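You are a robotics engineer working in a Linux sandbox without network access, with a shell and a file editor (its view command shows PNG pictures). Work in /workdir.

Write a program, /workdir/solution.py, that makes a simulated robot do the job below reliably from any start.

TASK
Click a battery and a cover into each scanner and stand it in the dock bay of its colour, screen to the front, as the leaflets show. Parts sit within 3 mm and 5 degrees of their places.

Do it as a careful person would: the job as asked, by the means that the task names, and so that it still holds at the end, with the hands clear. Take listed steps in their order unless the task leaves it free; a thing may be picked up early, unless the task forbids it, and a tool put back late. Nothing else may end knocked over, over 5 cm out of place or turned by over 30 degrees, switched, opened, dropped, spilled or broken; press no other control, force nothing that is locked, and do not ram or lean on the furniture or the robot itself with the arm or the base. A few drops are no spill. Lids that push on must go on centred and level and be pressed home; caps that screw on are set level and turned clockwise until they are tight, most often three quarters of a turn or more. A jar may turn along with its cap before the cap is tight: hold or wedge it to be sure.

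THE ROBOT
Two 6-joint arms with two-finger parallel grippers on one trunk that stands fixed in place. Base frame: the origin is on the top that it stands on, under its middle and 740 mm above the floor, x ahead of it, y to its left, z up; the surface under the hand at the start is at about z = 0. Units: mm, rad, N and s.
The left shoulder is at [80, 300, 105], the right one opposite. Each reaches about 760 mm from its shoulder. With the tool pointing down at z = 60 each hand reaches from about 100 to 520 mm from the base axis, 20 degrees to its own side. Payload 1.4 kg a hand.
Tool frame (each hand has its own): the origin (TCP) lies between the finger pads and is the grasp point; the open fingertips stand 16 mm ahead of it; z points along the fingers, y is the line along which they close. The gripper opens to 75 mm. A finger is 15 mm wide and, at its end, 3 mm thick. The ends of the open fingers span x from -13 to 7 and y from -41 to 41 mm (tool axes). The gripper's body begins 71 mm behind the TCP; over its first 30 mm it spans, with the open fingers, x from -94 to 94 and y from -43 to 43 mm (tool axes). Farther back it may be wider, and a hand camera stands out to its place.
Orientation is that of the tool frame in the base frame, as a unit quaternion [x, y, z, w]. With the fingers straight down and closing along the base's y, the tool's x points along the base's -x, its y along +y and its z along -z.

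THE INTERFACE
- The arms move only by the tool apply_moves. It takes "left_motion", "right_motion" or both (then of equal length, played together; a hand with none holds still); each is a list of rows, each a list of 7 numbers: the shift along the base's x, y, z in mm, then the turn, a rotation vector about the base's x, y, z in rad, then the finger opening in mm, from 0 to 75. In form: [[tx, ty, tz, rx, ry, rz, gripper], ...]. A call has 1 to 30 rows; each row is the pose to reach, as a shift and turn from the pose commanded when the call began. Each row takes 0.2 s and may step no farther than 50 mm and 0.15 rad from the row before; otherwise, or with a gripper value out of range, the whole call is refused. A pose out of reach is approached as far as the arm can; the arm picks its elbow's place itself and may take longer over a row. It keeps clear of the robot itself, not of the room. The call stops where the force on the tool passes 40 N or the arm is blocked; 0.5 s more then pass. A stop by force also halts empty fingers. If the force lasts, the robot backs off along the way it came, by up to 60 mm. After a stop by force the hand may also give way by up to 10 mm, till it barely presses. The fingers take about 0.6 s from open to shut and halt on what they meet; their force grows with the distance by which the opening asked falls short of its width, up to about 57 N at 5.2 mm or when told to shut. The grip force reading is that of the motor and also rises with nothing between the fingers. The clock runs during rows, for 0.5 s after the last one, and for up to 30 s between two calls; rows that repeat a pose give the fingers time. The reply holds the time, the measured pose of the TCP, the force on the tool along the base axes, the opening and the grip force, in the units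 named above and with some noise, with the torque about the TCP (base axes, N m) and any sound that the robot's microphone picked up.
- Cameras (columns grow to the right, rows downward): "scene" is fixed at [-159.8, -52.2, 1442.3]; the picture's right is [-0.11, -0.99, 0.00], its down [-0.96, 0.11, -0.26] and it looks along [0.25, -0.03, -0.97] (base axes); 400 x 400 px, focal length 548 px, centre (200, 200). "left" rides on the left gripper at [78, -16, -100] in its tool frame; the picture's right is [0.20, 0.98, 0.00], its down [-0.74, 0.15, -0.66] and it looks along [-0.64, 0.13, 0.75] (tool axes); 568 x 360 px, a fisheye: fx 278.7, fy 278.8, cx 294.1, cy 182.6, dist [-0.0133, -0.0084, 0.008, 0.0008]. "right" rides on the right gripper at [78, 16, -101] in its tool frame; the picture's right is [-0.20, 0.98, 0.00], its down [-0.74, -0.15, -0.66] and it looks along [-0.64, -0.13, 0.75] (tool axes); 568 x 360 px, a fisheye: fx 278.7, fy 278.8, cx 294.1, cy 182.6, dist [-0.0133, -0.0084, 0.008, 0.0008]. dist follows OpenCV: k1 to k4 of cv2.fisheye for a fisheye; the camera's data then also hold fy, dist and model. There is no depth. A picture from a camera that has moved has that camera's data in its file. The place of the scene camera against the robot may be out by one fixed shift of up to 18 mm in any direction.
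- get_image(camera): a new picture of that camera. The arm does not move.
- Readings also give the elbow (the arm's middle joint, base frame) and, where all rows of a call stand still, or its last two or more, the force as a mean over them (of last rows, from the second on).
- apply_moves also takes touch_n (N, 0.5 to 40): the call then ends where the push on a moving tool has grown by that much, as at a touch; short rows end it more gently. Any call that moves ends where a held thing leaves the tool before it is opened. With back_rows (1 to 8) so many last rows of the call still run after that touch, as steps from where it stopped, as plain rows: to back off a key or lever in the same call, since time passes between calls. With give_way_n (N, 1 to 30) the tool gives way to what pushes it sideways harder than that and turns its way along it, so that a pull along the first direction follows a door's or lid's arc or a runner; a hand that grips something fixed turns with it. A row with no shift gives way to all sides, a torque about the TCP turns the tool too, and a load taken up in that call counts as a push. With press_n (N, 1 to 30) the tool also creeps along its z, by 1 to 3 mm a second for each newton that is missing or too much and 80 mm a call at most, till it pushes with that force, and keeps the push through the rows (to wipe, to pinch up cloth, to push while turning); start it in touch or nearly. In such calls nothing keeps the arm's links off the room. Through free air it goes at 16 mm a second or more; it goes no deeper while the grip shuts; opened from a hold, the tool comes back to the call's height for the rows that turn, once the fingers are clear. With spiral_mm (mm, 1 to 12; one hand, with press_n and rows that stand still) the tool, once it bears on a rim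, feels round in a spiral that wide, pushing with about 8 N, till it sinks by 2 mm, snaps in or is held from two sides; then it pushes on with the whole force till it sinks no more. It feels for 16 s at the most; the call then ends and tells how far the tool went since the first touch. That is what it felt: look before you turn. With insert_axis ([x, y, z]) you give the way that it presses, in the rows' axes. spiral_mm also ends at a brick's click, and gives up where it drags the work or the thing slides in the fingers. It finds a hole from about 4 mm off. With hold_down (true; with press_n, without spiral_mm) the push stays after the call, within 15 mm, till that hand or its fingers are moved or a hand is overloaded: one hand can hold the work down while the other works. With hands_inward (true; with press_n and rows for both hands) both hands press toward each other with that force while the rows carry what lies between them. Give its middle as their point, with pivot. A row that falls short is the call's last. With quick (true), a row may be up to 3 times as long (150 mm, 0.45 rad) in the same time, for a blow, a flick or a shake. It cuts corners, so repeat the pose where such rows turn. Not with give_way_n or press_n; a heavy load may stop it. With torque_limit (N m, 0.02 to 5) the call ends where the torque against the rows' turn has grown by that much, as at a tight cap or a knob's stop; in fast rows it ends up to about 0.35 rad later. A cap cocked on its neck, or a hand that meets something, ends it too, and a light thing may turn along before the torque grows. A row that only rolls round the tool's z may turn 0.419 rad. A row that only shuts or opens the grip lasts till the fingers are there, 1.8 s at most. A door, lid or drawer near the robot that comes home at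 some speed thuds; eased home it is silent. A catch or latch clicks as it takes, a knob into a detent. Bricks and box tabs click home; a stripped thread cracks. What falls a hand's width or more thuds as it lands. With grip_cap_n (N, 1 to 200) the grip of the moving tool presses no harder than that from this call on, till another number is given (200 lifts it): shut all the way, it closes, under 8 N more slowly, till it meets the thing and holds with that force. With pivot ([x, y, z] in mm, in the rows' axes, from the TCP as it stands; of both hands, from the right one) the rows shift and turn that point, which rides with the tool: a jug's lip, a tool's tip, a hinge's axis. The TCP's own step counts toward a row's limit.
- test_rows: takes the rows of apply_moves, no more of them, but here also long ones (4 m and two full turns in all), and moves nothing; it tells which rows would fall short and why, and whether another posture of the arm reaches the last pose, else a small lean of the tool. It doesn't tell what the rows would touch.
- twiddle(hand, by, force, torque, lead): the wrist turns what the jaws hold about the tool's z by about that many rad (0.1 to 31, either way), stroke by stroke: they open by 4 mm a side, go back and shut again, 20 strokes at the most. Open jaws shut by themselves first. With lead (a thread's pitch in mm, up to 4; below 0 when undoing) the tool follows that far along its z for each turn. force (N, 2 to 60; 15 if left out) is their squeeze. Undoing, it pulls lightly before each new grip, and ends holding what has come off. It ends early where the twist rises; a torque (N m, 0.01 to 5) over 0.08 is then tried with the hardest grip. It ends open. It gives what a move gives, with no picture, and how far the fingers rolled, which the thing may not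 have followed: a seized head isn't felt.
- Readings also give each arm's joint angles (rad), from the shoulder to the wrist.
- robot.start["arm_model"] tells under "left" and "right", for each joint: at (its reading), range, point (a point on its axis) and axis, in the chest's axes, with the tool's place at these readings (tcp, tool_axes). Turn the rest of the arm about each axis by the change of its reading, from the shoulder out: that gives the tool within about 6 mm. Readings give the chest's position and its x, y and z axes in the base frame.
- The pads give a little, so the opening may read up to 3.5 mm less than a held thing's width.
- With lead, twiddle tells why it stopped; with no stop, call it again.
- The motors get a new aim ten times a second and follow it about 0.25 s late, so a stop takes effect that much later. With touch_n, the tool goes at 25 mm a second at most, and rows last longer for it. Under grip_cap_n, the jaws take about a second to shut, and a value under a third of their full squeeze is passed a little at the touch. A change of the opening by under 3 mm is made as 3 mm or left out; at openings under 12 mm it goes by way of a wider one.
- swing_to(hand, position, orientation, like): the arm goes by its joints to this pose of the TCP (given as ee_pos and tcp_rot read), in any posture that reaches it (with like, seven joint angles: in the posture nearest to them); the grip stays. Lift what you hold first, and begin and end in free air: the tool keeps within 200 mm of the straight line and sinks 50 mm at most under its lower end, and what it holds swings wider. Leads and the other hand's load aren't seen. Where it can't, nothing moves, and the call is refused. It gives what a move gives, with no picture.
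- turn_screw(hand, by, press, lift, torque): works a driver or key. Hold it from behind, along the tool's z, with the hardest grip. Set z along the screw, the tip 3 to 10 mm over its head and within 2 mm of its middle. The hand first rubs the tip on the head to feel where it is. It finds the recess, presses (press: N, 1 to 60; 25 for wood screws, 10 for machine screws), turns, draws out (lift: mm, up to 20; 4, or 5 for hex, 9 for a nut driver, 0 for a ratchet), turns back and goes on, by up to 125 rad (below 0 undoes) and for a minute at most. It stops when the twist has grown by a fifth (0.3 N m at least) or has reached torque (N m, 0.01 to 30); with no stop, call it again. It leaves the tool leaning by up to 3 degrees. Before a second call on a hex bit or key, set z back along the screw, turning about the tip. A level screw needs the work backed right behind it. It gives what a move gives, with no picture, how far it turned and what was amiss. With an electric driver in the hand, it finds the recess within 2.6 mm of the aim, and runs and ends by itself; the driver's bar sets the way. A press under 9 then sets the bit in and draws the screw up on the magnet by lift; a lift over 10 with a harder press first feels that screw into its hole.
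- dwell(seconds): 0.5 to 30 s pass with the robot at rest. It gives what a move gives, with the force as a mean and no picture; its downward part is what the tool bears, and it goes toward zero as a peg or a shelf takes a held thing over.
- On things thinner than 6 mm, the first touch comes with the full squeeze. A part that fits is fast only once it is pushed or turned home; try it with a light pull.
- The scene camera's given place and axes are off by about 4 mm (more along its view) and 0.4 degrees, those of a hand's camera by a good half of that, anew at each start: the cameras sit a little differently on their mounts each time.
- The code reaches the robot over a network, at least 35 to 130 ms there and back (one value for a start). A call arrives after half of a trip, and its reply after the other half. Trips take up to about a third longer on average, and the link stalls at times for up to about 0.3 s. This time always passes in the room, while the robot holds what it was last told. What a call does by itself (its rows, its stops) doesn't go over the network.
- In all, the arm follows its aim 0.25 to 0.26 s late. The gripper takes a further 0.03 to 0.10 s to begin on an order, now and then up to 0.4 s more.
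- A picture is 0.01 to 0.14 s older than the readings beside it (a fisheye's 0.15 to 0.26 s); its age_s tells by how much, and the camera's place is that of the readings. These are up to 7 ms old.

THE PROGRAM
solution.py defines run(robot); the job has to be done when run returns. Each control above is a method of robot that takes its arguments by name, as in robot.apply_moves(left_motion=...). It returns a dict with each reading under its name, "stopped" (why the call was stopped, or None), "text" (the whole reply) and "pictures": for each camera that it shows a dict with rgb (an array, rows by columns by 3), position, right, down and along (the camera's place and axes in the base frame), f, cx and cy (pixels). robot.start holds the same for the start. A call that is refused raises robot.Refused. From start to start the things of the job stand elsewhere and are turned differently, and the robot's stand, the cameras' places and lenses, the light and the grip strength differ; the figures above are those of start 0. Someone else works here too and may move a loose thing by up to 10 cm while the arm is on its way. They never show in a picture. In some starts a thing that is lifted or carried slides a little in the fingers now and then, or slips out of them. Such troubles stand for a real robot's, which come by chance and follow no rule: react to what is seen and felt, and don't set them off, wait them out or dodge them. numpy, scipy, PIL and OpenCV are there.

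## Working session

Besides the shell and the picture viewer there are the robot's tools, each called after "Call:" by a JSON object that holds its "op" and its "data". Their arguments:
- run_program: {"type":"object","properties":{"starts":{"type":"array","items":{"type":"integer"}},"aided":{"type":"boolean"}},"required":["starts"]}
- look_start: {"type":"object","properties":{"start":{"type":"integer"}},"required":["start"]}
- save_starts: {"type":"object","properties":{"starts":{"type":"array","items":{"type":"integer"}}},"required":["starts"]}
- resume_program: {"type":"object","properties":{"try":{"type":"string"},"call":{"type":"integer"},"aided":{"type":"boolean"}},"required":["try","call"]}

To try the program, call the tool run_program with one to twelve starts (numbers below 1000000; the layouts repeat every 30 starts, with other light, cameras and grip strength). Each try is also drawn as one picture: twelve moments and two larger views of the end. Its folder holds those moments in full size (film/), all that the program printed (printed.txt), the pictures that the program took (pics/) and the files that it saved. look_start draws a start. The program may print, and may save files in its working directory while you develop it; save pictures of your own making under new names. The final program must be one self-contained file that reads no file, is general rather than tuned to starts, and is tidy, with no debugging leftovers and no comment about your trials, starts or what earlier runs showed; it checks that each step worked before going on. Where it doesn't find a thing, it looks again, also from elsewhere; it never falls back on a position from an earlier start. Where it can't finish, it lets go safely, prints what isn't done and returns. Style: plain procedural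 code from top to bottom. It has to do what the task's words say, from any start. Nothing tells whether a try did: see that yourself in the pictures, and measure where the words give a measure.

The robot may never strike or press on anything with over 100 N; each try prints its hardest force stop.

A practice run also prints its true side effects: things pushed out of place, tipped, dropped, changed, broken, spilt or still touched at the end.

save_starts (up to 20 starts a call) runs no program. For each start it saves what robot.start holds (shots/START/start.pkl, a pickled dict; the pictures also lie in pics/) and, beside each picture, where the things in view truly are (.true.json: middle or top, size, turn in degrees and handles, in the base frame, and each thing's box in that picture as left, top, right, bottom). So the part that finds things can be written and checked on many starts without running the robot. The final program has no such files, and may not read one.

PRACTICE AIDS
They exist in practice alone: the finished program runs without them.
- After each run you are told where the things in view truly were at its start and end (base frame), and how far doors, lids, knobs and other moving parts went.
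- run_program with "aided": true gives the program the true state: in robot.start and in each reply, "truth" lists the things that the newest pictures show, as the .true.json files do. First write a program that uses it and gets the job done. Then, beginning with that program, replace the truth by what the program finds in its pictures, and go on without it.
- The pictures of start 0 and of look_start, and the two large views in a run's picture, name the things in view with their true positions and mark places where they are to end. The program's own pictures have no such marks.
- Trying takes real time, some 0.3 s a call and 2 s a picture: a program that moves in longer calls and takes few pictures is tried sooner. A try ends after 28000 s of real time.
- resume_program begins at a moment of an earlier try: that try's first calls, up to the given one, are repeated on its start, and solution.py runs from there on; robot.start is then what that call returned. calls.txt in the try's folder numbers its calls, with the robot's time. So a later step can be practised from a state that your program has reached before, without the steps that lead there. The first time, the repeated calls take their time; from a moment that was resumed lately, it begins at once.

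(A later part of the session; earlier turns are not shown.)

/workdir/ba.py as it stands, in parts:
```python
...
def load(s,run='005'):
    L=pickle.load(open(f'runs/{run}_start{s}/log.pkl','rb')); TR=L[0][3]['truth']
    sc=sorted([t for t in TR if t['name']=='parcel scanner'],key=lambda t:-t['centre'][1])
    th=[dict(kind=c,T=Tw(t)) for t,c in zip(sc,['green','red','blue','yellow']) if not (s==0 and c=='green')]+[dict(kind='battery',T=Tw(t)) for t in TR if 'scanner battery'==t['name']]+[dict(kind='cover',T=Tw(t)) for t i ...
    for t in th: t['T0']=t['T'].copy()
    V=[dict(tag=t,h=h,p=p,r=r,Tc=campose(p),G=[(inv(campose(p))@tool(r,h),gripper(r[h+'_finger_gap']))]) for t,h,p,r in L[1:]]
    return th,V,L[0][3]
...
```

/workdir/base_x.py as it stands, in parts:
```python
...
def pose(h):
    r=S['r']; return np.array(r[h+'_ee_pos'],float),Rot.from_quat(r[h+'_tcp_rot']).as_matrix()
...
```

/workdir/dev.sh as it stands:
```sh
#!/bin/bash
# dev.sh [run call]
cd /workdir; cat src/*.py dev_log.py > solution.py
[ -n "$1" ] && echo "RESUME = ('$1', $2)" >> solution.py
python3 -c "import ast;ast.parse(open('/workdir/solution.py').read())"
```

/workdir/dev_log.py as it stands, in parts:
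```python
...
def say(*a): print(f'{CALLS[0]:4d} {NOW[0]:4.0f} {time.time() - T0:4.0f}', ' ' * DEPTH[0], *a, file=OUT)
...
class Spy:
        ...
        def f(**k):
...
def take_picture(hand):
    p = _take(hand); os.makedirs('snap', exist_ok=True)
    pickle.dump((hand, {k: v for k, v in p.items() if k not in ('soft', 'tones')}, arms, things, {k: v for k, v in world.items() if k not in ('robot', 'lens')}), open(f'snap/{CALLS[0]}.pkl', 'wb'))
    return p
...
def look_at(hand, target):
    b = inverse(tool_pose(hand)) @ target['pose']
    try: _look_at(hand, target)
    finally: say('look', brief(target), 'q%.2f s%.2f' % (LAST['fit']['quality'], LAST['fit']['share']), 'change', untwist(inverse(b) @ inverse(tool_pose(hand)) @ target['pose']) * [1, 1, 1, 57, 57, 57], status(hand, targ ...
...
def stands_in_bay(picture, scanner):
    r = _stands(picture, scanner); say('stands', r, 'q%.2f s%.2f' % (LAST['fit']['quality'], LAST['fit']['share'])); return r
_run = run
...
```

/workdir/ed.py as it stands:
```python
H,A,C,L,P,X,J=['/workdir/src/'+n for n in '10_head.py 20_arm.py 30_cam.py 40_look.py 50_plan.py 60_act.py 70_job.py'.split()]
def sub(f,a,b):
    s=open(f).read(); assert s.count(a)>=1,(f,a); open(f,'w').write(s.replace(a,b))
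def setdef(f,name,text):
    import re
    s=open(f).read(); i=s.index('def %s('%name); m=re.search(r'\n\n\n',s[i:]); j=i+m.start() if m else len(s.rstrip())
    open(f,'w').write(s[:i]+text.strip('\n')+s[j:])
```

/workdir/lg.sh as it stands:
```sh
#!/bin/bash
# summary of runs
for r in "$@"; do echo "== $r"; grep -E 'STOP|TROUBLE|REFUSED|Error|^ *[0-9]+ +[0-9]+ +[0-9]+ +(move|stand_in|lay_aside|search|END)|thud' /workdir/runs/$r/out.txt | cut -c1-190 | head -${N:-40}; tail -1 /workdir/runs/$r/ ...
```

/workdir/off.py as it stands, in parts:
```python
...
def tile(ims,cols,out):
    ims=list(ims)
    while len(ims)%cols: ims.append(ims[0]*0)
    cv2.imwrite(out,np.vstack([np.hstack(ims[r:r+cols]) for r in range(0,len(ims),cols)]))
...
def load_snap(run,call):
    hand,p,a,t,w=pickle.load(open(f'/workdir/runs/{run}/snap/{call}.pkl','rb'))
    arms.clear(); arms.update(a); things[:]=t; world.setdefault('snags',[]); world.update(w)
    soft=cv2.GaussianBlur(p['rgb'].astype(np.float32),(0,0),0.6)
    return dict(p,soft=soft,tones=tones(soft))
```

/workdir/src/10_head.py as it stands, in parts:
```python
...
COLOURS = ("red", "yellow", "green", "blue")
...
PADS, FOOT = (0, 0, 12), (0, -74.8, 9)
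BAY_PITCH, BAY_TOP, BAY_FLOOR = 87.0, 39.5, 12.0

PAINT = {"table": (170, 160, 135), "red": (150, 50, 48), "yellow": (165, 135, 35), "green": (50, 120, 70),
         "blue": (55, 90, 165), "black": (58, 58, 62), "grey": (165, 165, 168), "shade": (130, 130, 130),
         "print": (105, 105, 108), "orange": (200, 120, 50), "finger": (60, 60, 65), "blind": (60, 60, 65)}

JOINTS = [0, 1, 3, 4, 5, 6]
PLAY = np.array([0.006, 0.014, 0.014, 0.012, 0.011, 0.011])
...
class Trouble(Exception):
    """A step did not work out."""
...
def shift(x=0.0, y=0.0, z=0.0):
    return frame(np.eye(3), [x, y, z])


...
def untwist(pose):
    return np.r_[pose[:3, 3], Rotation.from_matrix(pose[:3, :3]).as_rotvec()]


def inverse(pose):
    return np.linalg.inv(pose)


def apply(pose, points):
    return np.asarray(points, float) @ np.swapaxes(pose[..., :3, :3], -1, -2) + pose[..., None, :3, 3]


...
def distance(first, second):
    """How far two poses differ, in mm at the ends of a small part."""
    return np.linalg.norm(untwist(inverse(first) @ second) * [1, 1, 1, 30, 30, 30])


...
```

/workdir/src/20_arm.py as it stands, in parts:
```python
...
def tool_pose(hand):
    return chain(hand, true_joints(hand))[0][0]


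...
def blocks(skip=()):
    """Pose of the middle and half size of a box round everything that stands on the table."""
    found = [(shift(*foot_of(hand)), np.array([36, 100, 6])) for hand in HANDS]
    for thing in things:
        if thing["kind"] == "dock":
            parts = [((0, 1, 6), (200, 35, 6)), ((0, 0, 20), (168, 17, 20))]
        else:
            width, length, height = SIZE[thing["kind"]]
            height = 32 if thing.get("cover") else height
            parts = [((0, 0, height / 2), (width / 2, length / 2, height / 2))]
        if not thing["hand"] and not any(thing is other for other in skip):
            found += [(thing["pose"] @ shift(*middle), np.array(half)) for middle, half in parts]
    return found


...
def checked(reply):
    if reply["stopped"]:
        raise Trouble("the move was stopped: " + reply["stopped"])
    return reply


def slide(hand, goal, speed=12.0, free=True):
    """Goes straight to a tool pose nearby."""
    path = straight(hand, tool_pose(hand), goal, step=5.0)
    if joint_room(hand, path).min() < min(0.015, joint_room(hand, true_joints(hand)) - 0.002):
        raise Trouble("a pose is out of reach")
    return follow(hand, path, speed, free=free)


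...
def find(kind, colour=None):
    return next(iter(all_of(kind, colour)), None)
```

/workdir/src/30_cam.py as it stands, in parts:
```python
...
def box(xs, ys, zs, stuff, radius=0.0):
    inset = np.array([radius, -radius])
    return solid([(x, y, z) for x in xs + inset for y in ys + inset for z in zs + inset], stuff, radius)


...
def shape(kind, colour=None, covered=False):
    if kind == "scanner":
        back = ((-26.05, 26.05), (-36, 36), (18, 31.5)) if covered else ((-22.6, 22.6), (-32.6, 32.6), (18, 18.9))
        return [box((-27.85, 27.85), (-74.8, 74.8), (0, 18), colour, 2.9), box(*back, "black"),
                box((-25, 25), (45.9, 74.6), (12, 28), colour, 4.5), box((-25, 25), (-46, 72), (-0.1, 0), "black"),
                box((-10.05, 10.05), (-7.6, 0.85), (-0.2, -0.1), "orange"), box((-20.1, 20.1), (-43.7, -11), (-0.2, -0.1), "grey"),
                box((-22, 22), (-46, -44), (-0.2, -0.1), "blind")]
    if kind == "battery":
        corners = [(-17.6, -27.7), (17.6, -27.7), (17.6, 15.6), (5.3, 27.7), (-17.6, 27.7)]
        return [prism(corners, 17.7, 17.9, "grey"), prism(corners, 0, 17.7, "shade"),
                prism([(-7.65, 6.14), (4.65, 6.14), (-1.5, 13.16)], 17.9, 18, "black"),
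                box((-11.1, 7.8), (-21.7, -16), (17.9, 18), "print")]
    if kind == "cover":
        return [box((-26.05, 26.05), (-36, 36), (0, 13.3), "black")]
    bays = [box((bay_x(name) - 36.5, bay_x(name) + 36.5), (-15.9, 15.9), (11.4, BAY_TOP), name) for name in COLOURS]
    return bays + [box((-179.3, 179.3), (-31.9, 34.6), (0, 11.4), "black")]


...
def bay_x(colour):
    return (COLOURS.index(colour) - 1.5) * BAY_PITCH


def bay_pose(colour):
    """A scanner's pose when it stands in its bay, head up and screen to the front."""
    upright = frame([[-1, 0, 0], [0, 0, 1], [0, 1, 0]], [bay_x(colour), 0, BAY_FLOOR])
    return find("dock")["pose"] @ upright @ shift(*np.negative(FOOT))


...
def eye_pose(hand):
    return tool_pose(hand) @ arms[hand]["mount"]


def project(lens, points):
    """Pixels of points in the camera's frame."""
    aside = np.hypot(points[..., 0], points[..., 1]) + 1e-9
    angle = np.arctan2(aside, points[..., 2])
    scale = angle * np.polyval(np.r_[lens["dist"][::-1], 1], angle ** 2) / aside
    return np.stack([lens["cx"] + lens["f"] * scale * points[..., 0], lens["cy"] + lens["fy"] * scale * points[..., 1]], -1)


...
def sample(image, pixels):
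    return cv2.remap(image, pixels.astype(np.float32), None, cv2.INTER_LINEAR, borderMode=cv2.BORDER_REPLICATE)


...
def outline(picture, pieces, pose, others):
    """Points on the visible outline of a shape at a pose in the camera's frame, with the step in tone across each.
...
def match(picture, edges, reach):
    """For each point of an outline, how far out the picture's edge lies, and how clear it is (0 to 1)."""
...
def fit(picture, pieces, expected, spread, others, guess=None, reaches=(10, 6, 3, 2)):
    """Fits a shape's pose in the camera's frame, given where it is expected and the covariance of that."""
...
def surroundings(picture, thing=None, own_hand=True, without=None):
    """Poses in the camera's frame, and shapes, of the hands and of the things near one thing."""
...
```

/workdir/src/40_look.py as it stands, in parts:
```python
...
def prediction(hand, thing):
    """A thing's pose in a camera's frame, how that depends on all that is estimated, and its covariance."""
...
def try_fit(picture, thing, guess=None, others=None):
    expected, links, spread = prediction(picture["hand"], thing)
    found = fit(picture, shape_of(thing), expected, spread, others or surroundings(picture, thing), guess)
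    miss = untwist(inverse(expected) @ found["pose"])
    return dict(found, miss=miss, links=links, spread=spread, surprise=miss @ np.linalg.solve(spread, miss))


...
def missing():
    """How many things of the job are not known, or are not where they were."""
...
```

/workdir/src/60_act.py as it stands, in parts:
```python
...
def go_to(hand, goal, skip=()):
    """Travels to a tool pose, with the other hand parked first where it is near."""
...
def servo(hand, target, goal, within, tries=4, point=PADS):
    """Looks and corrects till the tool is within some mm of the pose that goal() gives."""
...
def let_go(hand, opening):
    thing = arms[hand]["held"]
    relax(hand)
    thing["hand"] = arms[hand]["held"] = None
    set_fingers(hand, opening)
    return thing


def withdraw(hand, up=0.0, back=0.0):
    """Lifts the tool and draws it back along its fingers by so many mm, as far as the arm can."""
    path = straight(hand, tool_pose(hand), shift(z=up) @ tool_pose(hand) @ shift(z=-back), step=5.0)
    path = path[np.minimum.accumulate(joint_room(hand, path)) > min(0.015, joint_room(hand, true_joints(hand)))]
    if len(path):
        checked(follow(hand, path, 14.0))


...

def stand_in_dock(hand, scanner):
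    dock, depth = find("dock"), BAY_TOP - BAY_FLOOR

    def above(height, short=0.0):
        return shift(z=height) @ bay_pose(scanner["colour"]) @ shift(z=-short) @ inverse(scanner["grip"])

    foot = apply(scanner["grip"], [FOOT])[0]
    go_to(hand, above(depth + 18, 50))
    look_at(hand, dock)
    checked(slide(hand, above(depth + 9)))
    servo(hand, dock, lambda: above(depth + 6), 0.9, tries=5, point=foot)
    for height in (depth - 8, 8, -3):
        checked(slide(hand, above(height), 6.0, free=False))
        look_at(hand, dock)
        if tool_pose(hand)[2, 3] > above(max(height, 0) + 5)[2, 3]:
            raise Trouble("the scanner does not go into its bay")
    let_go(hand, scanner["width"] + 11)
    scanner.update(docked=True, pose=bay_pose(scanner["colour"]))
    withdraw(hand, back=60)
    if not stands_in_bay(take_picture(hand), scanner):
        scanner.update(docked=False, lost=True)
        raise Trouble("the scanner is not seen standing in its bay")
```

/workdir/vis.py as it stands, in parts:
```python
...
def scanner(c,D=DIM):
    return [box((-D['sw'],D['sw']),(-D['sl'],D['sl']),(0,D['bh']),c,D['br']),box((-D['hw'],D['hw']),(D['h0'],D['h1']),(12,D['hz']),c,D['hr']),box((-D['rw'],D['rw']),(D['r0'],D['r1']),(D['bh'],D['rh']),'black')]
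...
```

```bash
cd /workdir && python3 -c "
import json
j=json.load(open('shots/5/pics/000_scene.true.json')); print(j.keys()); print({k:v for k,v in j.items() if k!='things'})
for t in j['things']: print(t)
" | cut -c1-260; ls runs/015_start35 runs/015_start35/film; ls looks 2>/dev/null
```

```text
dict_keys(['time_s', 'things'])
{'time_s': 0.0}
{'name': 'parcel scanner', 'centre': [320.0, -12.0, 14.0], 'size': [56.0, 150.0, 28.0], 'yaw': -97.0, 'tilt': 0, 'foot_top_z': [0.0, 28.0], 'box': [169, 173, 201, 220]}
{'name': 'parcel scanner', 'centre': [290.0, -205.0, 14.0], 'size': [56.0, 150.0, 28.0], 'yaw': -87.0, 'tilt': 0, 'foot_top_z': [0.0, 28.0], 'box': [227, 196, 251, 243]}
{'name': 'parcel scanner', 'centre': [320.0, 96.0, 14.0], 'size': [56.0, 150.0, 28.0], 'yaw': 98.0, 'tilt': 0, 'foot_top_z': [0.0, 28.0], 'box': [143, 167, 166, 211]}
{'name': 'parcel scanner', 'centre': [327.0, -120.0, 14.0], 'size': [56.0, 150.0, 28.0], 'yaw': -85.0, 'tilt': 0, 'foot_top_z': [0.0, 28.0], 'box': [205, 179, 229, 226]}
{'name': 'scanner battery', 'centre': [189.0, 160.0, 9.0], 'size': [36.0, 56.0, 18.0], 'yaw': -84.0, 'tilt': 0, 'foot_top_z': [0.0, 18.0], 'box': [117, 211, 131, 230]}
{'name': 'battery cover', 'centre': [197.0, -291.0, 7.0], 'size': [52.0, 72.0, 14.0], 'yaw': -90.0, 'tilt': 0, 'foot_top_z': [0.0, 14.0], 'box': [248, 240, 268, 265]}
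{'name': 'scanner battery', 'centre': [244.0, 273.0, 9.0], 'size': [36.0, 56.0, 18.0], 'yaw': -88.0, 'tilt': 0, 'foot_top_z': [0.0, 18.0], 'box': [89, 187, 105, 206]}
{'name': 'battery cover', 'centre': [247.0, -431.0, 7.0], 'size': [52.0, 72.0, 14.0], 'yaw': -72.0, 'tilt': 0, 'foot_top_z': [0.0, 14.0], 'box': [297, 238, 315, 261]}
{'name': 'scanner battery', 'centre': [278.0, 195.0, 9.0], 'size': [36.0, 56.0, 18.0], 'yaw': -90.0, 'tilt': 0, 'foot_top_z': [0.0, 18.0], 'box': [115, 183, 130, 203]}
{'name': 'battery cover', 'centre': [324.0, -309.0, 7.0], 'size': [52.0, 72.0, 14.0], 'yaw': -95.0, 'tilt': 0, 'foot_top_z': [0.0, 14.0], 'box': [261, 205, 274, 227]}
{'name': 'scanner battery', 'centre': [370.0, 238.0, 9.0], 'size': [36.0, 56.0, 18.0], 'yaw': 155.0, 'tilt': 0, 'foot_top_z': [0.0, 18.0], 'box': [110, 157, 129, 173]}
{'name': 'battery cover', 'centre': [363.0, -399.0, 7.0], 'size': [52.0, 72.0, 14.0], 'yaw': -78.0, 'tilt': 0, 'foot_top_z': [0.0, 14.0], 'box': [293, 212, 302, 219]}
{'name': 'leaflet', 'centre': [612.0, -325.0, 133.0], 'size': [420.0, 193.0, 265.0], 'yaw': -90.0, 'tilt': 0, 'foot_top_z': [0.0, 265.0], 'box': [229, 68, 394, 182]}
{'name': 'leaflet', 'centre': [604.0, 173.0, 133.0], 'size': [420.0, 193.0, 265.0], 'yaw': -90.0, 'tilt': 0, 'foot_top_z': [0.0, 265.0], 'box': [86, 35, 221, 150]}
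{'name': 'trial parcel', 'centre': [795.0, 248.0, 25.0], 'size': [90.0, 70.0, 50.0], 'yaw': 98.0, 'tilt': 0, 'foot_top_z': [0.0, 50.0]}
{'name': 'trial parcel', 'centre': [803.0, 406.0, 88.0], 'size': [110.0, 80.0, 35.0], 'yaw': 97.0, 'tilt': 0, 'foot_top_z': [70.0, 105.0], 'box': [116, 29, 127, 44]}
runs/015_start35:
calls.txt
film
film.png
out.txt
pics
printed.txt
snap
solution.py

runs/015_start35/film:
00_0s.png
01_38s.png
02_65s.png
03_100s.png
04_125s.png
05_182s.png
06_227s.png
07_318s.png
08_394s.png
09_546s.png
10_639s.png
11_726s.png
```

View /workdir/runs/017_start35/pics/000_scene.png

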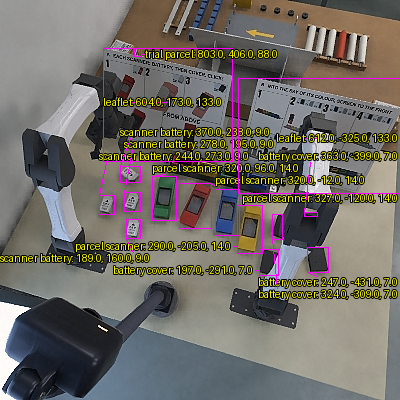

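```bash
cd /workdir && ls runs/017_start35/pics start0/pics; cat runs/017_start35/pics/000_scene.json | head -c 1500; ls runs/015_start35/pics | tail -5
```

```text
runs/017_start35/pics:
000_left.json
000_left.png
000_right.json
000_right.png
000_scene.json
000_scene.png

start0/pics:
000_left.json
000_left.png
000_right.json
000_right.png
000_scene.json
000_scene.png
{"position": [-87.7, -154.4, 1045.7], "right": [0.2682, -0.9634, 0.0], "down": [-0.8831, -0.2459, -0.3996], "along": [0.3849, 0.1072, -0.9167], "f": 332.4, "cx": 200.0, "cy": 200.0, "age_s": 0.053}734_right.png
736_right.json
736_right.png
739_right.json
739_right.png
```

```bash
cd /workdir && grep -A22 'stand_in_dock' runs/015_start35/out.txt | grep -E 'look|stand|let_go' | cut -c1-190 | head -40; cat > tmp/bay.py <<'E'
exec(open('/workdir/off.py').read())
ims=[]
for run_,c,col in eval(sys.argv[1]):
    p=load_snap(run_,c); d=find('dock'); f=try_fit(p,d); print(f['quality'],f['share'], apply(inverse(f['pose']),[[0,0,0]]))
    y,x=np.meshgrid(np.arange(25,-25,-.125),np.arange(-45,45,.125),indexing='ij')
    im=sample(p['rgb'],project(p,apply(f['pose'],np.stack([x+bay_x(col),y,0*x+BAY_TOP],-1))))
    im=(255*(im/255.)**.6).astype(np.uint8)
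    for X in (-35,-30,30,35): cv2.line(im,(int((X+45)*8),0),(int((X+45)*8),400),(255,255,255))
    for Y in (-15,-10,10,15): cv2.line(im,(0,int((25-Y)*8)),(720,int((25-Y)*8)),(255,255,255))
    ims.append(im[:,:,::-1])
tile(ims,2,'/workdir/tmp/a.png')
E
```

```text
 147  156  223  stand_in_dock left redscanner[231.  -8.]
 153  166  238   look dock[454. -62.] q0.90 s0.65 change [-0.88  2.01  0.75  0.16 -0.06  0.27] REL [  1.7  38.1 -58.6   2.2  -0.7   1.1] F [-3.7  3.5 -5.9]
 155  168  241    look dock[454. -62.] q0.74 s0.29 change [-0.1   0.44  0.57  0.08 -0.1   0.13] REL [ 4.4 34.4 -2.6  0.5 -0.3  0.9] F [-5.6  2.7 -5.6]
 160  173  248    look dock[454. -62.] q0.77 s0.29 change [-0.38 -0.47 -0.91 -0.1   0.07  0.01] REL [ 0.1 33.4  0.3  0.1 -0.1  0.1] F [-1.4  0.6 -3.9]
 162  175  251   look dock[454. -62.] q0.79 s0.34 change [ 0.05  0.62 -0.98  0.01  0.03 -0.02] REL [-0.1 11.1  1.1  0.3  0.   0.4] F [ 2.8 -3.1 -1.6]
 165  177  254   look dock[454. -62.] q0.81 s0.38 change [ 0.21  0.36  0.15  0.04 -0.04 -0.01] REL [0.  1.2 1.  0.6 0.  0.5] F [ 5.  -3.2  0.5]
 168  179  257   look dock[454. -62.] q0.85 s0.38 change [ 0.1   0.19 -0.56 -0.01 -0.01 -0.01] REL [-0.1  0.7  1.1 -0.3  0.1 -0. ] F [ 3.4 -2.6  2.3]
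 168  179  257   let_go left 67
 172  184  263   look dock[454. -62.] q0.76 s0.36 change [-0.75 -1.68 -1.33 -0.21  0.13 -0.08] 
 328  343  454  stand_in_dock right yellowscanner[234.   7.]
 333  352  468   look dock[454. -62.] q0.92 s0.69 change [-1.28  2.26  0.78  0.18  0.44 -0.19] REL [ -4.2  40.6 -59.6   1.5   0.9  -1.3] F [-3.  -4.1 -5.3]
 335  354  473    look dock[454. -62.] q0.89 s0.52 change [ 0.28  2.16  0.09  0.21  0.11 -0.33] REL [-1.2 35.4 -2.6  0.5  0.4 -0.3] F [-1.6 -1.1 -2.8]
 342  361  482    look dock[454. -62.] q0.89 s0.52 change [-0.23  1.54  0.01  0.15  0.03  0.02] REL [-1.5 33.1 -0.7  0.5 -0.7 -0.5] F [-2.7 -2.5 -3.6]
 349  367  491    look dock[454. -62.] q0.90 s0.53 change [ 0.15  0.6  -0.67 -0.   -0.05  0.06] REL [-0.1 34.1 -0.9  0.6 -0.7 -0.3] F [-0.5 -1.2 -4.2]
 356  373  501    look dock[454. -62.] q0.88 s0.53 change [-1.    1.56  0.91  0.24  0.18 -0.07] REL [-0.  33.4 -0.9  0.7 -0.4 -0.4] F [-1.9 -1.9 -3.5]
 358  374  504    look dock[454. -62.] q0.87 s0.53 change [-0.51  0.8   0.53  0.14  0.08 -0.03] REL [-0.  33.6 -1.   0.8 -0.3 -0.4] F [-2.3 -1.8 -3.9]
 366  381  516   look dock[454. -62.] q0.90 s0.61 change [-0.55  0.55  0.8   0.05  0.21  0.04] REL [-0.4  7.5  1.   0.5 -0.3 -0.8] F [5.9 5.3 0.9]
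 525  551  729  stand_in_dock right greenscanner[233.   5.]
 530  560  745   look dock[454. -62.] q0.95 s0.72 change [ 0.95  1.37 -1.   -0.01 -0.02 -0.09] REL [ -1.   43.1 -56.1   0.9   0.7  -0.7] F [-3.3 -1.9 -4.3]
 532  562  750    look dock[454. -62.] q0.83 s0.39 change [ 0.6   1.42 -0.58  0.04  0.03 -0.26] REL [-0.1 35.8 -1.5  0.5  0.1  0.1] F [-4.2 -2.1 -5.6]
 534  564  752    look dock[454. -62.] q0.78 s0.41 change [ 0.34  0.39  0.1   0.02  0.02 -0.1 ] REL [-0.  33.4 -0.5  0.7  0.7 -0.2] F [-5.1 -2.1 -4.7]
 536  565  756   look dock[454. -62.] q0.81 s0.48 change [-0.72 -0.19  0.19 -0.01  0.1   0.15] REL [-0.6 11.8  1.1  0.5 -0.4 -0.4] F [5.1 1.9 0. ]
 539  568  761   look dock[454. -62.] q0.84 s0.54 change [ 0.51  0.34  0.09  0.01 -0.12  0.02] REL [-0.7  0.6  1.3  0.4 -0.3 -0.5] F [ 4.3  2.  -1. ]
 542  570  765   look dock[454. -62.] q0.85 s0.55 change [-0.2   0.22 -0.75 -0.07 -0.04  0.06] REL [-0.7 -0.6  1.4 -0.3 -0.3 -0.1] F [3.8 3.  2. ]
 542  570  765   let_go right 67
 545  573  769   look dock[454. -62.] q0.85 s0.40 change [ 1.03 -0.74 -1.9  -0.29 -0.15 -0.07] 
 663  696  911  stand_in_dock right bluescanner[236.   8.]
 668  706  921   look dock[454. -61.] q0.93 s0.50 change [ 2.36  0.32 -0.97 -0.05 -0.22 -0.1 ] REL [  0.3  42.4 -57.1   1.5   0.7  -0.4] F [-3.8 -1.8 -5.1]
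 670  708  924    look dock[454. -61.] q0.71 s0.19 change [ 0.69  0.82 -1.12 -0.03 -0.04 -0.1 ] REL [ 0.7 36.4 -1.9  0.3  0.2  0.2] F [-3.4  0.7 -5. ]
 677  714  931    look dock[454. -61.] q0.74 s0.19 change [-0.31  0.54 -0.08  0.06  0.05  0.11] REL [ 1.7 33.9 -0.9  0.7 -0.1  0.1] F [-0.4 -1.3 -2.9]
 679  715  933    look dock[454. -61.] q0.74 s0.18 change [ 0.31 -0.16 -0.39 -0.02 -0.04  0.11] REL [ 0.  34.2 -0.4  0.6 -0.7 -0.2] F [-0.5 -0.5 -2.3]
 681  717  935   look dock[454. -61.] q0.76 s0.24 change [ 0.4   0.76 -0.09 -0.01 -0.01 -0.1 ] REL [-0.3 14.6  1.2  0.2 -0.2 -0.4] F [ 5.   2.1 -0.1]
 683  719  937   look dock[454. -61.] q0.76 s0.27 change [-0.03  0.23  0.43 -0.04  0.    0.01] REL [-0.5  6.6  1.4  0.2 -0.3 -0.4] F [ 3.4  1.9 -0.5]
 685  720  940   look dock[454. -61.] q0.84 s0.30 change [ 0.25  0.24 -0.45 -0.05 -0.02 -0.03] REL [-0.6 -0.7  1.6 -0.4 -0.2  0.1] F [3.8 1.  1.6]
 685  720  940   let_go right 67
 688  724  942   look dock[454. -61.] q0.75 s0.18 change [-0.04 -0.86 -1.53 -0.19 -0.03  0.2 ] 
```

```bash
cd /workdir && python3 tmp/bay.py "[('015_start35',153,'yellow'),('015_start35',333,'green'),('015_start35',530,'blue'),('015_start35',333,'yellow')]"
```

```text
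0.8901022368321722 0.6661073825503355 [[-112.68 -169.81  231.71]]
0.9130097290745308 0.702020202020202 [[ -56.18 -176.59  217.04]]
0.9447075067584171 0.7195325542570952 [[  28.86 -170.88  228.37]]
0.9130097290745308 0.702020202020202 [[ -56.18 -176.59  217.04]]
```

View /workdir/tmp/a.png

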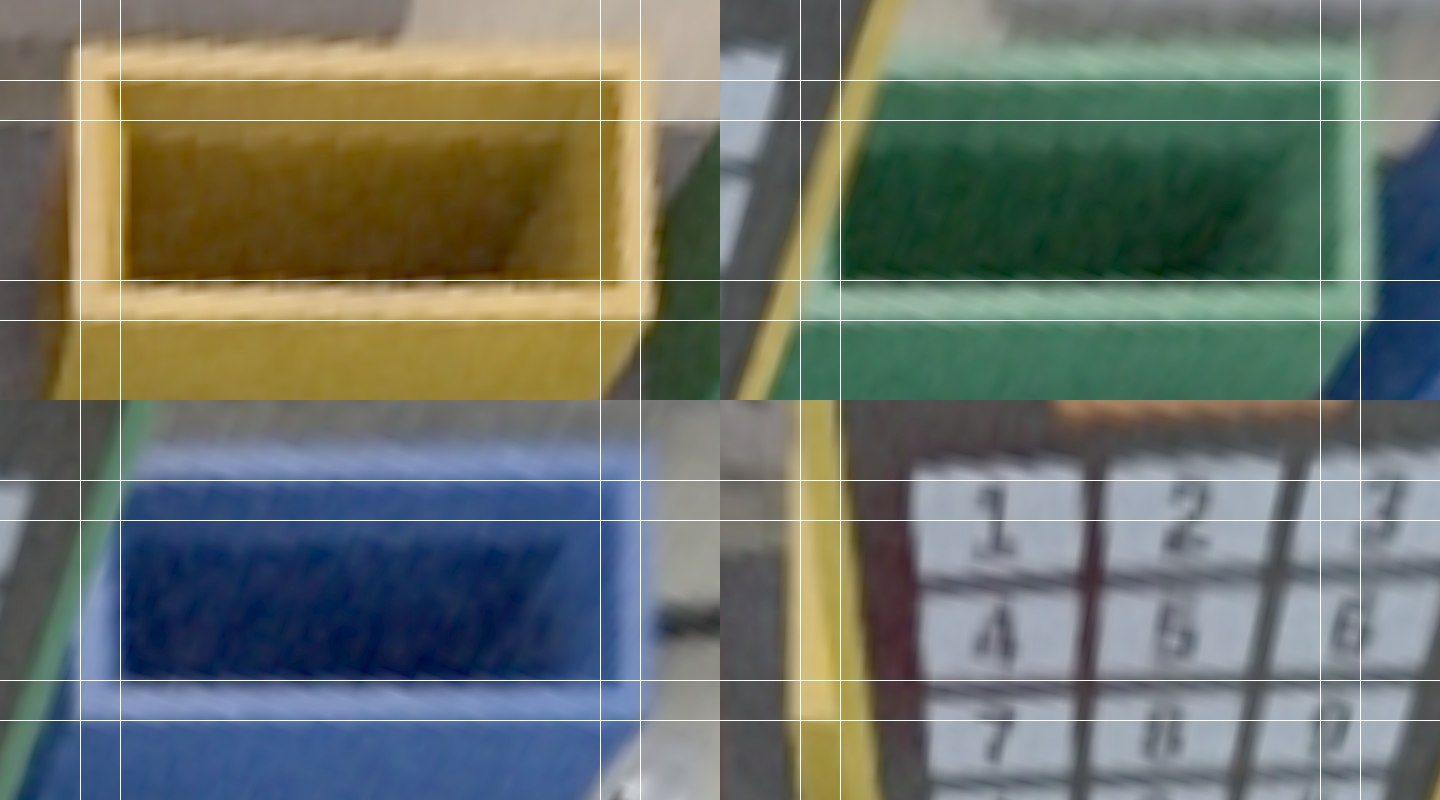

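```bash
cd /workdir && cat > tmp/dockcal.py <<'E'
exec(open('/workdir/off.py').read())
import os
D=dict(yf=-17.3,yb=17.3,top=40.,hw=36.5,pitch=87.,ph=33.25,pt=11.4,pl=179.3)
def dshape():
    return [box(((i-1.5)*D['pitch']-D['hw'],(i-1.5)*D['pitch']+D['hw']),(D['yf'],D['yb']),(D['pt'],D['top']),n) for i,n in enumerate(COLOURS)]+[box((-D['pl'],D['pl']),(-D['ph'],D['ph']),(0,D['pt']),'black')]
V=[]
for run_ in ('015_start32','015_start35','015_start38','015_start40','013_start7'):
    calls=sorted(int(f[:-4]) for f in os.listdir(f'/workdir/runs/{run_}/snap')); last=None
    for c in calls:
        p=load_snap(run_,c); d=find('dock'); h=p['hand']
        if not d or (last is not None and distance(last,tool_pose(h))<25): continue
        e,_,sp=prediction(h,d)
        if np.linalg.norm(e[:3,3])>330 or np.trace(sp[:3,:3])>60: continue
        f=try_fit(p,d)
        if f['share']>.3 and f['quality']>.7:
            last=tool_pose(h); V.append([{k:p[k] for k in p},f['pose']@shift(y=1.5),sp+np.diag([4,4,0,0,0,0]),surroundings(p,d),run_,c])
V=V[::max(1,len(V)//70)]; print(len(V))
K=list(D)
for it in range(5):
    S=dshape(); Hh=np.eye(len(K))*.01; g=np.zeros(len(K)); Q=[]
    for v in V:
        p,e,sp,oth=v[:4]; f=fit(p,S,e,sp,oth,None,(4,3,2)); Q.append(f['quality'])
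        o=outline(p,S,f['pose'],oth); off,cl=match(p,o,2); P=o['points']; n=o['normal']; seen=apply(f['pose'],P); px=project(p,seen)
        r=((project(p,seen+.01*f['pose'][:3,:3].T[:,None])-px)*n).sum(-1).T/.01
        bay=o['owner']<4; cx=(o['owner']-1.5)*D['pitch']; eq=lambda a,b:np.abs(a-b)<.05
        J=np.c_[r[:,1]*bay*eq(P[:,1],D['yf']),r[:,1]*bay*eq(P[:,1],D['yb']),r[:,2]*eq(P[:,2],D['top']),r[:,0]*bay*eq(abs(P[:,0]-cx),D['hw'])*np.sign(P[:,0]-cx),r[:,0]*bay*(o['owner']-1.5),
                r[:,1]*~bay*eq(abs(P[:,1]),D['ph'])*np.sign(P[:,1]),r[:,2]*eq(P[:,2],D['pt']),r[:,0]*~bay*eq(abs(P[:,0]),D['pl'])*np.sign(P[:,0])]
        R=np.c_[r,np.cross(P,r)]; w=cl/(1+(off/.7)**2)**2
        A=R.T@(R*w[:,None])+np.linalg.inv(sp); B=R.T@(J*w[:,None])
        Hh+=J.T@(J*w[:,None])-B.T@np.linalg.solve(A,B); g+=J.T@(w*off)-B.T@np.linalg.solve(A,R.T@(w*off)+np.linalg.inv(sp)@untwist(inverse(f['pose'])@e))
    for k,x in zip(K,np.linalg.solve(Hh,g)): D[k]+=x
    print({k:round(float(x),2) for k,x in D.items()},np.mean(Q).round(3))
ims=[]
for v in V[3::len(V)//4][:4]:
    p,e,sp,oth=v[:4]; S=dshape(); f=fit(p,S,e,sp,oth,None,(4,3,2))
    y,x=np.meshgrid(np.arange(25,-25,-.25),np.arange(-175,175,.25),indexing='ij')
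    im=sample(p['rgb'],project(p,apply(f['pose'],np.stack([x,y,0*x+D['top']],-1)))); im=(255*(im/255.)**.6).astype(np.uint8)
    for Y in (-12.5,12.5,D['yf'],D['yb']): im[int((25-Y)*4),::4]=255
    ims.append(im[:,:,::-1])
tile(ims,1,'/workdir/tmp/a.png')
E
python3 tmp/dockcal.py
```

```text
80
{'yf': -17.27, 'yb': 17.51, 'top': 39.42, 'hw': 36.49, 'pitch': 87.21, 'ph': 33.83, 'pt': 11.01, 'pl': 179.64} 0.888
{'yf': -17.27, 'yb': 17.55, 'top': 39.27, 'hw': 36.46, 'pitch': 87.23, 'ph': 33.94, 'pt': 10.92, 'pl': 179.66} 0.9
{'yf': -17.27, 'yb': 17.55, 'top': 39.23, 'hw': 36.44, 'pitch': 87.24, 'ph': 33.97, 'pt': 10.9, 'pl': 179.67} 0.902
{'yf': -17.27, 'yb': 17.55, 'top': 39.22, 'hw': 36.43, 'pitch': 87.23, 'ph': 33.98, 'pt': 10.89, 'pl': 179.68} 0.903
{'yf': -17.27, 'yb': 17.55, 'top': 39.22, 'hw': 36.43, 'pitch': 87.23, 'ph': 33.98, 'pt': 10.89, 'pl': 179.68} 0.903
```

View /workdir/tmp/a.png

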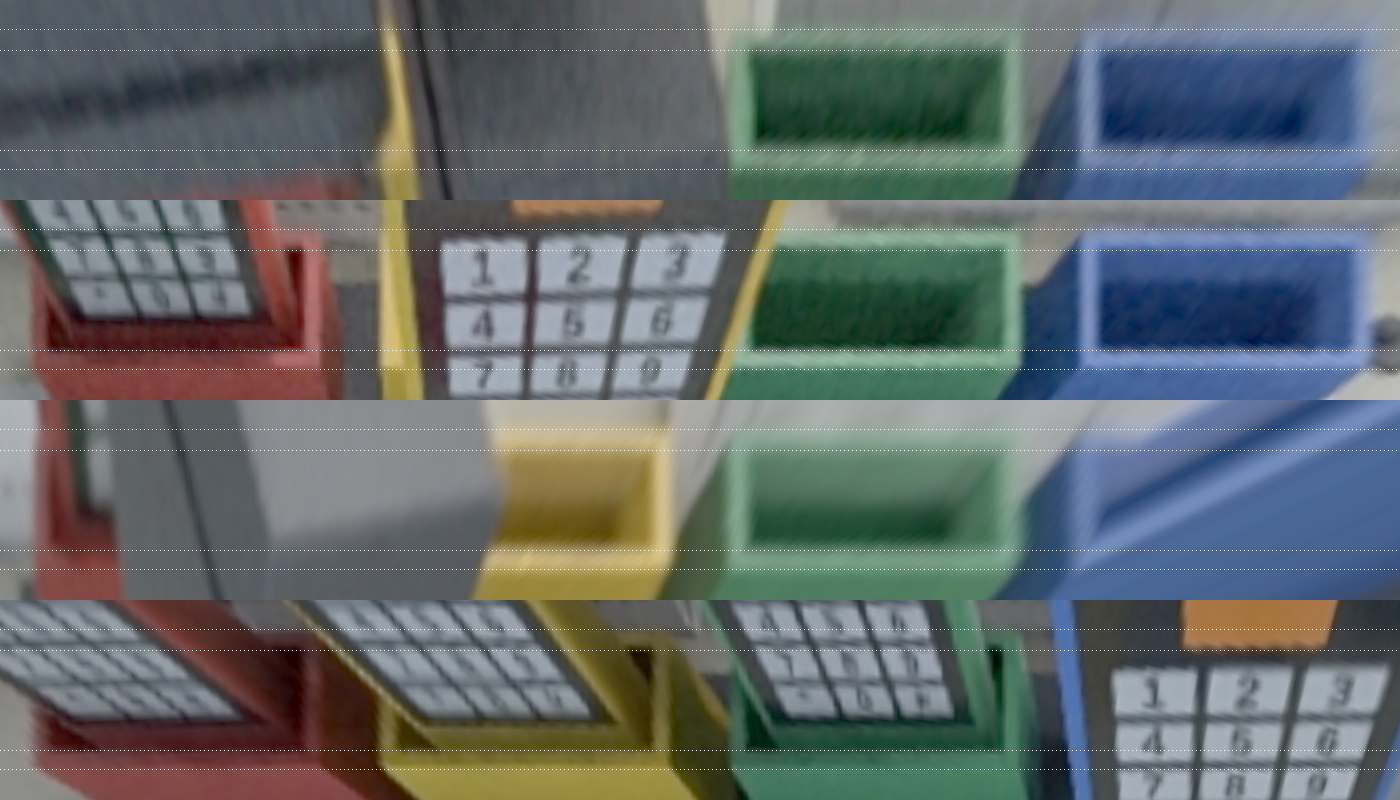

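```bash
cd /workdir && python3 - <<'E'
s=open('tmp/dockcal.py').read()
s=s.replace("D=dict(yf=-17.3,yb=17.3,top=40.,hw=36.5,pitch=87.,ph=33.25,pt=11.4,pl=179.3)","D=dict(yf=-17.3,yb=17.3,top=40.,hw=36.5,pitch=87.,ph=33.9,pt=11.,pl=179.6,yi=-12.5)\nfor n in COLOURS: PAINT['light '+n]=tuple(np.multiply(PAINT[n],1.5))")
s=s.replace("(0,D['pt']),'black')]","(0,D['pt']),'black')]+[box(((i-1.5)*D['pitch']-D['hw'],(i-1.5)*D['pitch']+D['hw']),(D['yf'],D['yi']),(D['top'],D['top']+.04),'light '+n) for i,n in enumerate(COLOURS)]")
s=s.replace("bay=o['owner']<4; cx=(o['owner']-1.5)","bay=o['owner']!=4; o['owner']=o['owner']%5; cx=(o['owner']-1.5)")
s=s.replace("*np.sign(P[:,0])]","*np.sign(P[:,0]),r[:,1]*bay*eq(P[:,1],D['yi'])]")
s=s.replace("(-12.5,12.5,D['yf'],D['yb'])","(D['yi'],-D['yi'],D['yf'],-D['yf'])")
open('tmp/dockcal.py','w').write(s)
E
python3 tmp/dockcal.py
```

```text
80
{'yf': -17.25, 'yb': 17.21, 'top': 39.65, 'hw': 36.47, 'pitch': 87.18, 'ph': 34.1, 'pt': 10.76, 'pl': 179.76, 'yi': -12.83} 0.852
{'yf': -17.22, 'yb': 17.16, 'top': 39.57, 'hw': 36.44, 'pitch': 87.26, 'ph': 34.16, 'pt': 10.68, 'pl': 179.84, 'yi': -12.94} 0.864
{'yf': -17.21, 'yb': 17.14, 'top': 39.56, 'hw': 36.42, 'pitch': 87.29, 'ph': 34.17, 'pt': 10.65, 'pl': 179.87, 'yi': -12.98} 0.865
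{'yf': -17.2, 'yb': 17.12, 'top': 39.57, 'hw': 36.41, 'pitch': 87.3, 'ph': 34.17, 'pt': 10.63, 'pl': 179.88, 'yi': -13.0} 0.865
{'yf': -17.2, 'yb': 17.12, 'top': 39.57, 'hw': 36.4, 'pitch': 87.3, 'ph': 34.17, 'pt': 10.63, 'pl': 179.88, 'yi': -13.0} 0.865
```

View /workdir/tmp/a.png

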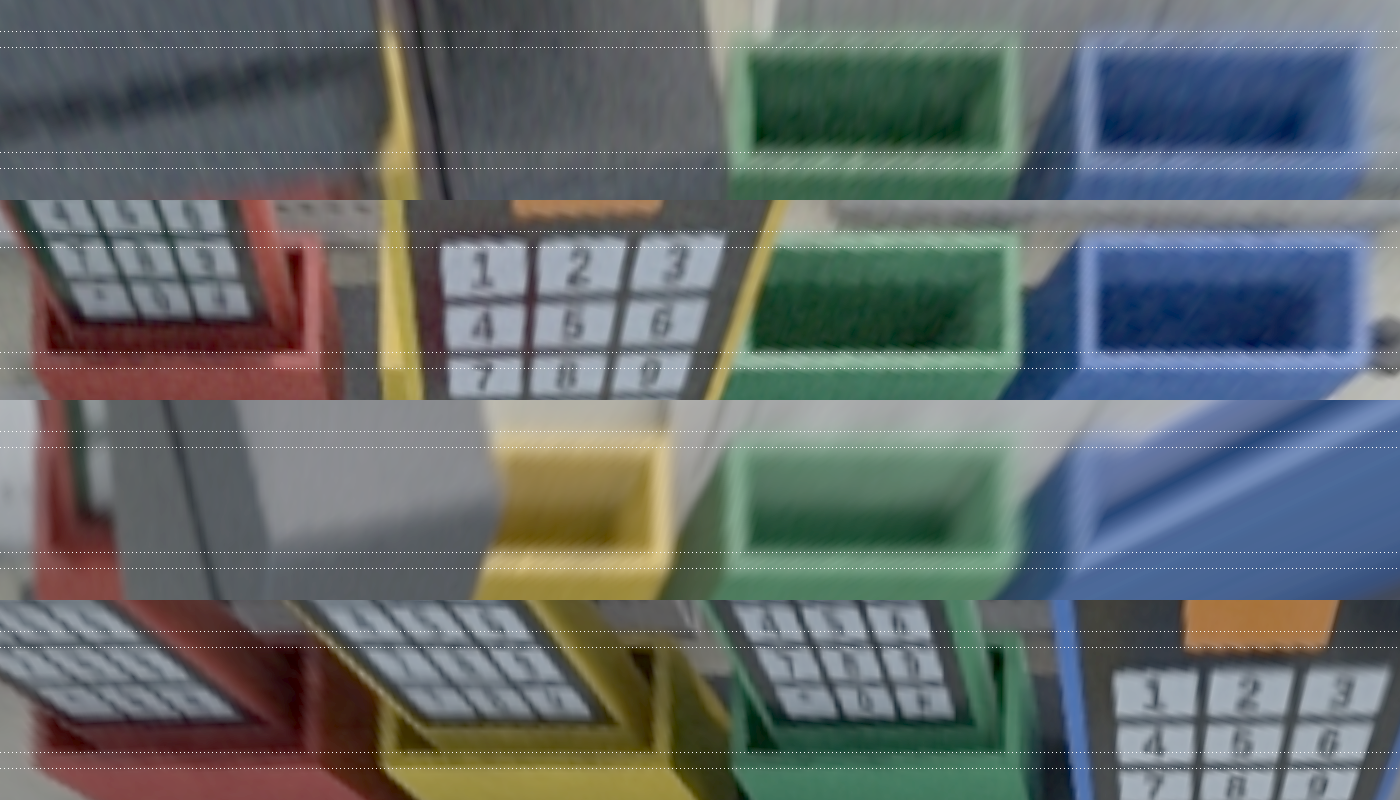

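```bash
cd /workdir && python3 - <<'E'
exec(open('ed.py').read())
sub(H,'87.0, 39.5, 12.0','87.3, 39.6, 12.0')
sub(H,'''"blind": (60, 60, 65)}
''','''"blind": (60, 60, 65)}
PAINT.update({"lit " + name: np.multiply(PAINT[name], 1.5) for name in COLOURS})
''')
sub(C,'''    bays = [box((bay_x(name) - 36.5, bay_x(name) + 36.5), (-15.9, 15.9), (11.4, BAY_TOP), name) for name in COLOURS]
    return bays + [box((-179.3, 179.3), (-31.9, 34.6), (0, 11.4), "black")]''','''    pieces = [box((-179.9, 179.9), (-34.2, 34.2), (0, 10.6), "black")]
    for name in COLOURS:
        across = (bay_x(name) - 36.4, bay_x(name) + 36.4)
        pieces += [box(across, (-17.2, 17.2), (10.6, BAY_TOP), name), box(across, (-17.2, -13), (BAY_TOP, BAY_TOP + 0.04), "lit " + name)]
    return pieces''')
sub(A,'((0, 1, 6), (200, 35, 6)), ((0, 0, 20), (168, 17, 20))','((0, 0, 6), (200, 35, 6)), ((0, 0, 20), (168, 18, 20))')
setdef(X,'stand_in_dock','''def stand_in_dock(hand, scanner):
    """Lowers the held scanner into its bay. It is top-heavy to the back, so it is stood against the back wall."""
    dock, depth = find("dock"), BAY_TOP - BAY_FLOOR

    def above(height, short=0.0):
        return shift(z=height) @ bay_pose(scanner["colour"]) @ shift(z=-short) @ inverse(scanner["grip"])

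    foot = apply(scanner["grip"], [FOOT])[0]
    go_to(hand, above(depth + 18, 50))
    look_at(hand, dock)
    checked(slide(hand, above(depth + 9)))
    servo(hand, dock, lambda: above(depth + 6), 1.3, point=foot)
    for height, short in ((depth - 8, 0), (8, -1), (-3, -1.5)):
        checked(slide(hand, above(height, short), 6.0, free=False))
        look_at(hand, dock)
        if tool_pose(hand)[2, 3] > above(max(height, 0) + 5)[2, 3]:
            raise Trouble("the scanner does not go into its bay")
    let_go(hand, scanner["width"] + 11)
    scanner.update(docked=True, pose=bay_pose(scanner["colour"]))
    withdraw(hand, back=60)
    if not stands_in_bay(take_picture(hand), scanner):
        scanner.update(docked=False, lost=True)
        raise Trouble("the scanner is not seen standing in its bay")
''')
s=open('dev_log.py').read()
s=s.replace("say('stands', r, 'q%.2f s%.2f' % (LAST['fit']['quality'], LAST['fit']['share']))","say('stands', r, 'q%.2f s%.2f' % (LAST['fit']['quality'], LAST['fit']['share']), untwist(inverse(bay_pose(scanner['colour'])) @ eye_pose(picture['hand']) @ LAST['fit']['pose']) * [1, 1, 1, 57, 57, 57], find('dock')['pose'][:2, 3])")
open('dev_log.py','w').write(s)
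open('lg.sh','w').write('''#!/bin/bash
for r in "$@"; do echo "== $r"; grep -E 'STOP|TROUBLE|REFUSED|Error|stands|^ *[0-9]+ +[0-9]+ +[0-9]+ +(move|lay_aside|search|END)|thud|reach' /workdir/runs/$r/out.txt | grep -v 'TROUBLE the move was stopped' | cut -c1-${W:-150} | head -${N:-40}; tail -1 /workdir/runs/$r/printed.txt; done
''')
E
python3 tmp/reg.py 015_start35,015_start40 | grep dock; ./dev.sh
```

```text
dock                 n= 58 [0.71 0.75 0.78 0.82 0.85 0.93 1.   1.  ] [(0.71, '40', 700), (0.73, '40', 707), (0.75, '40', 692), (0.76, '40', 253)]
```

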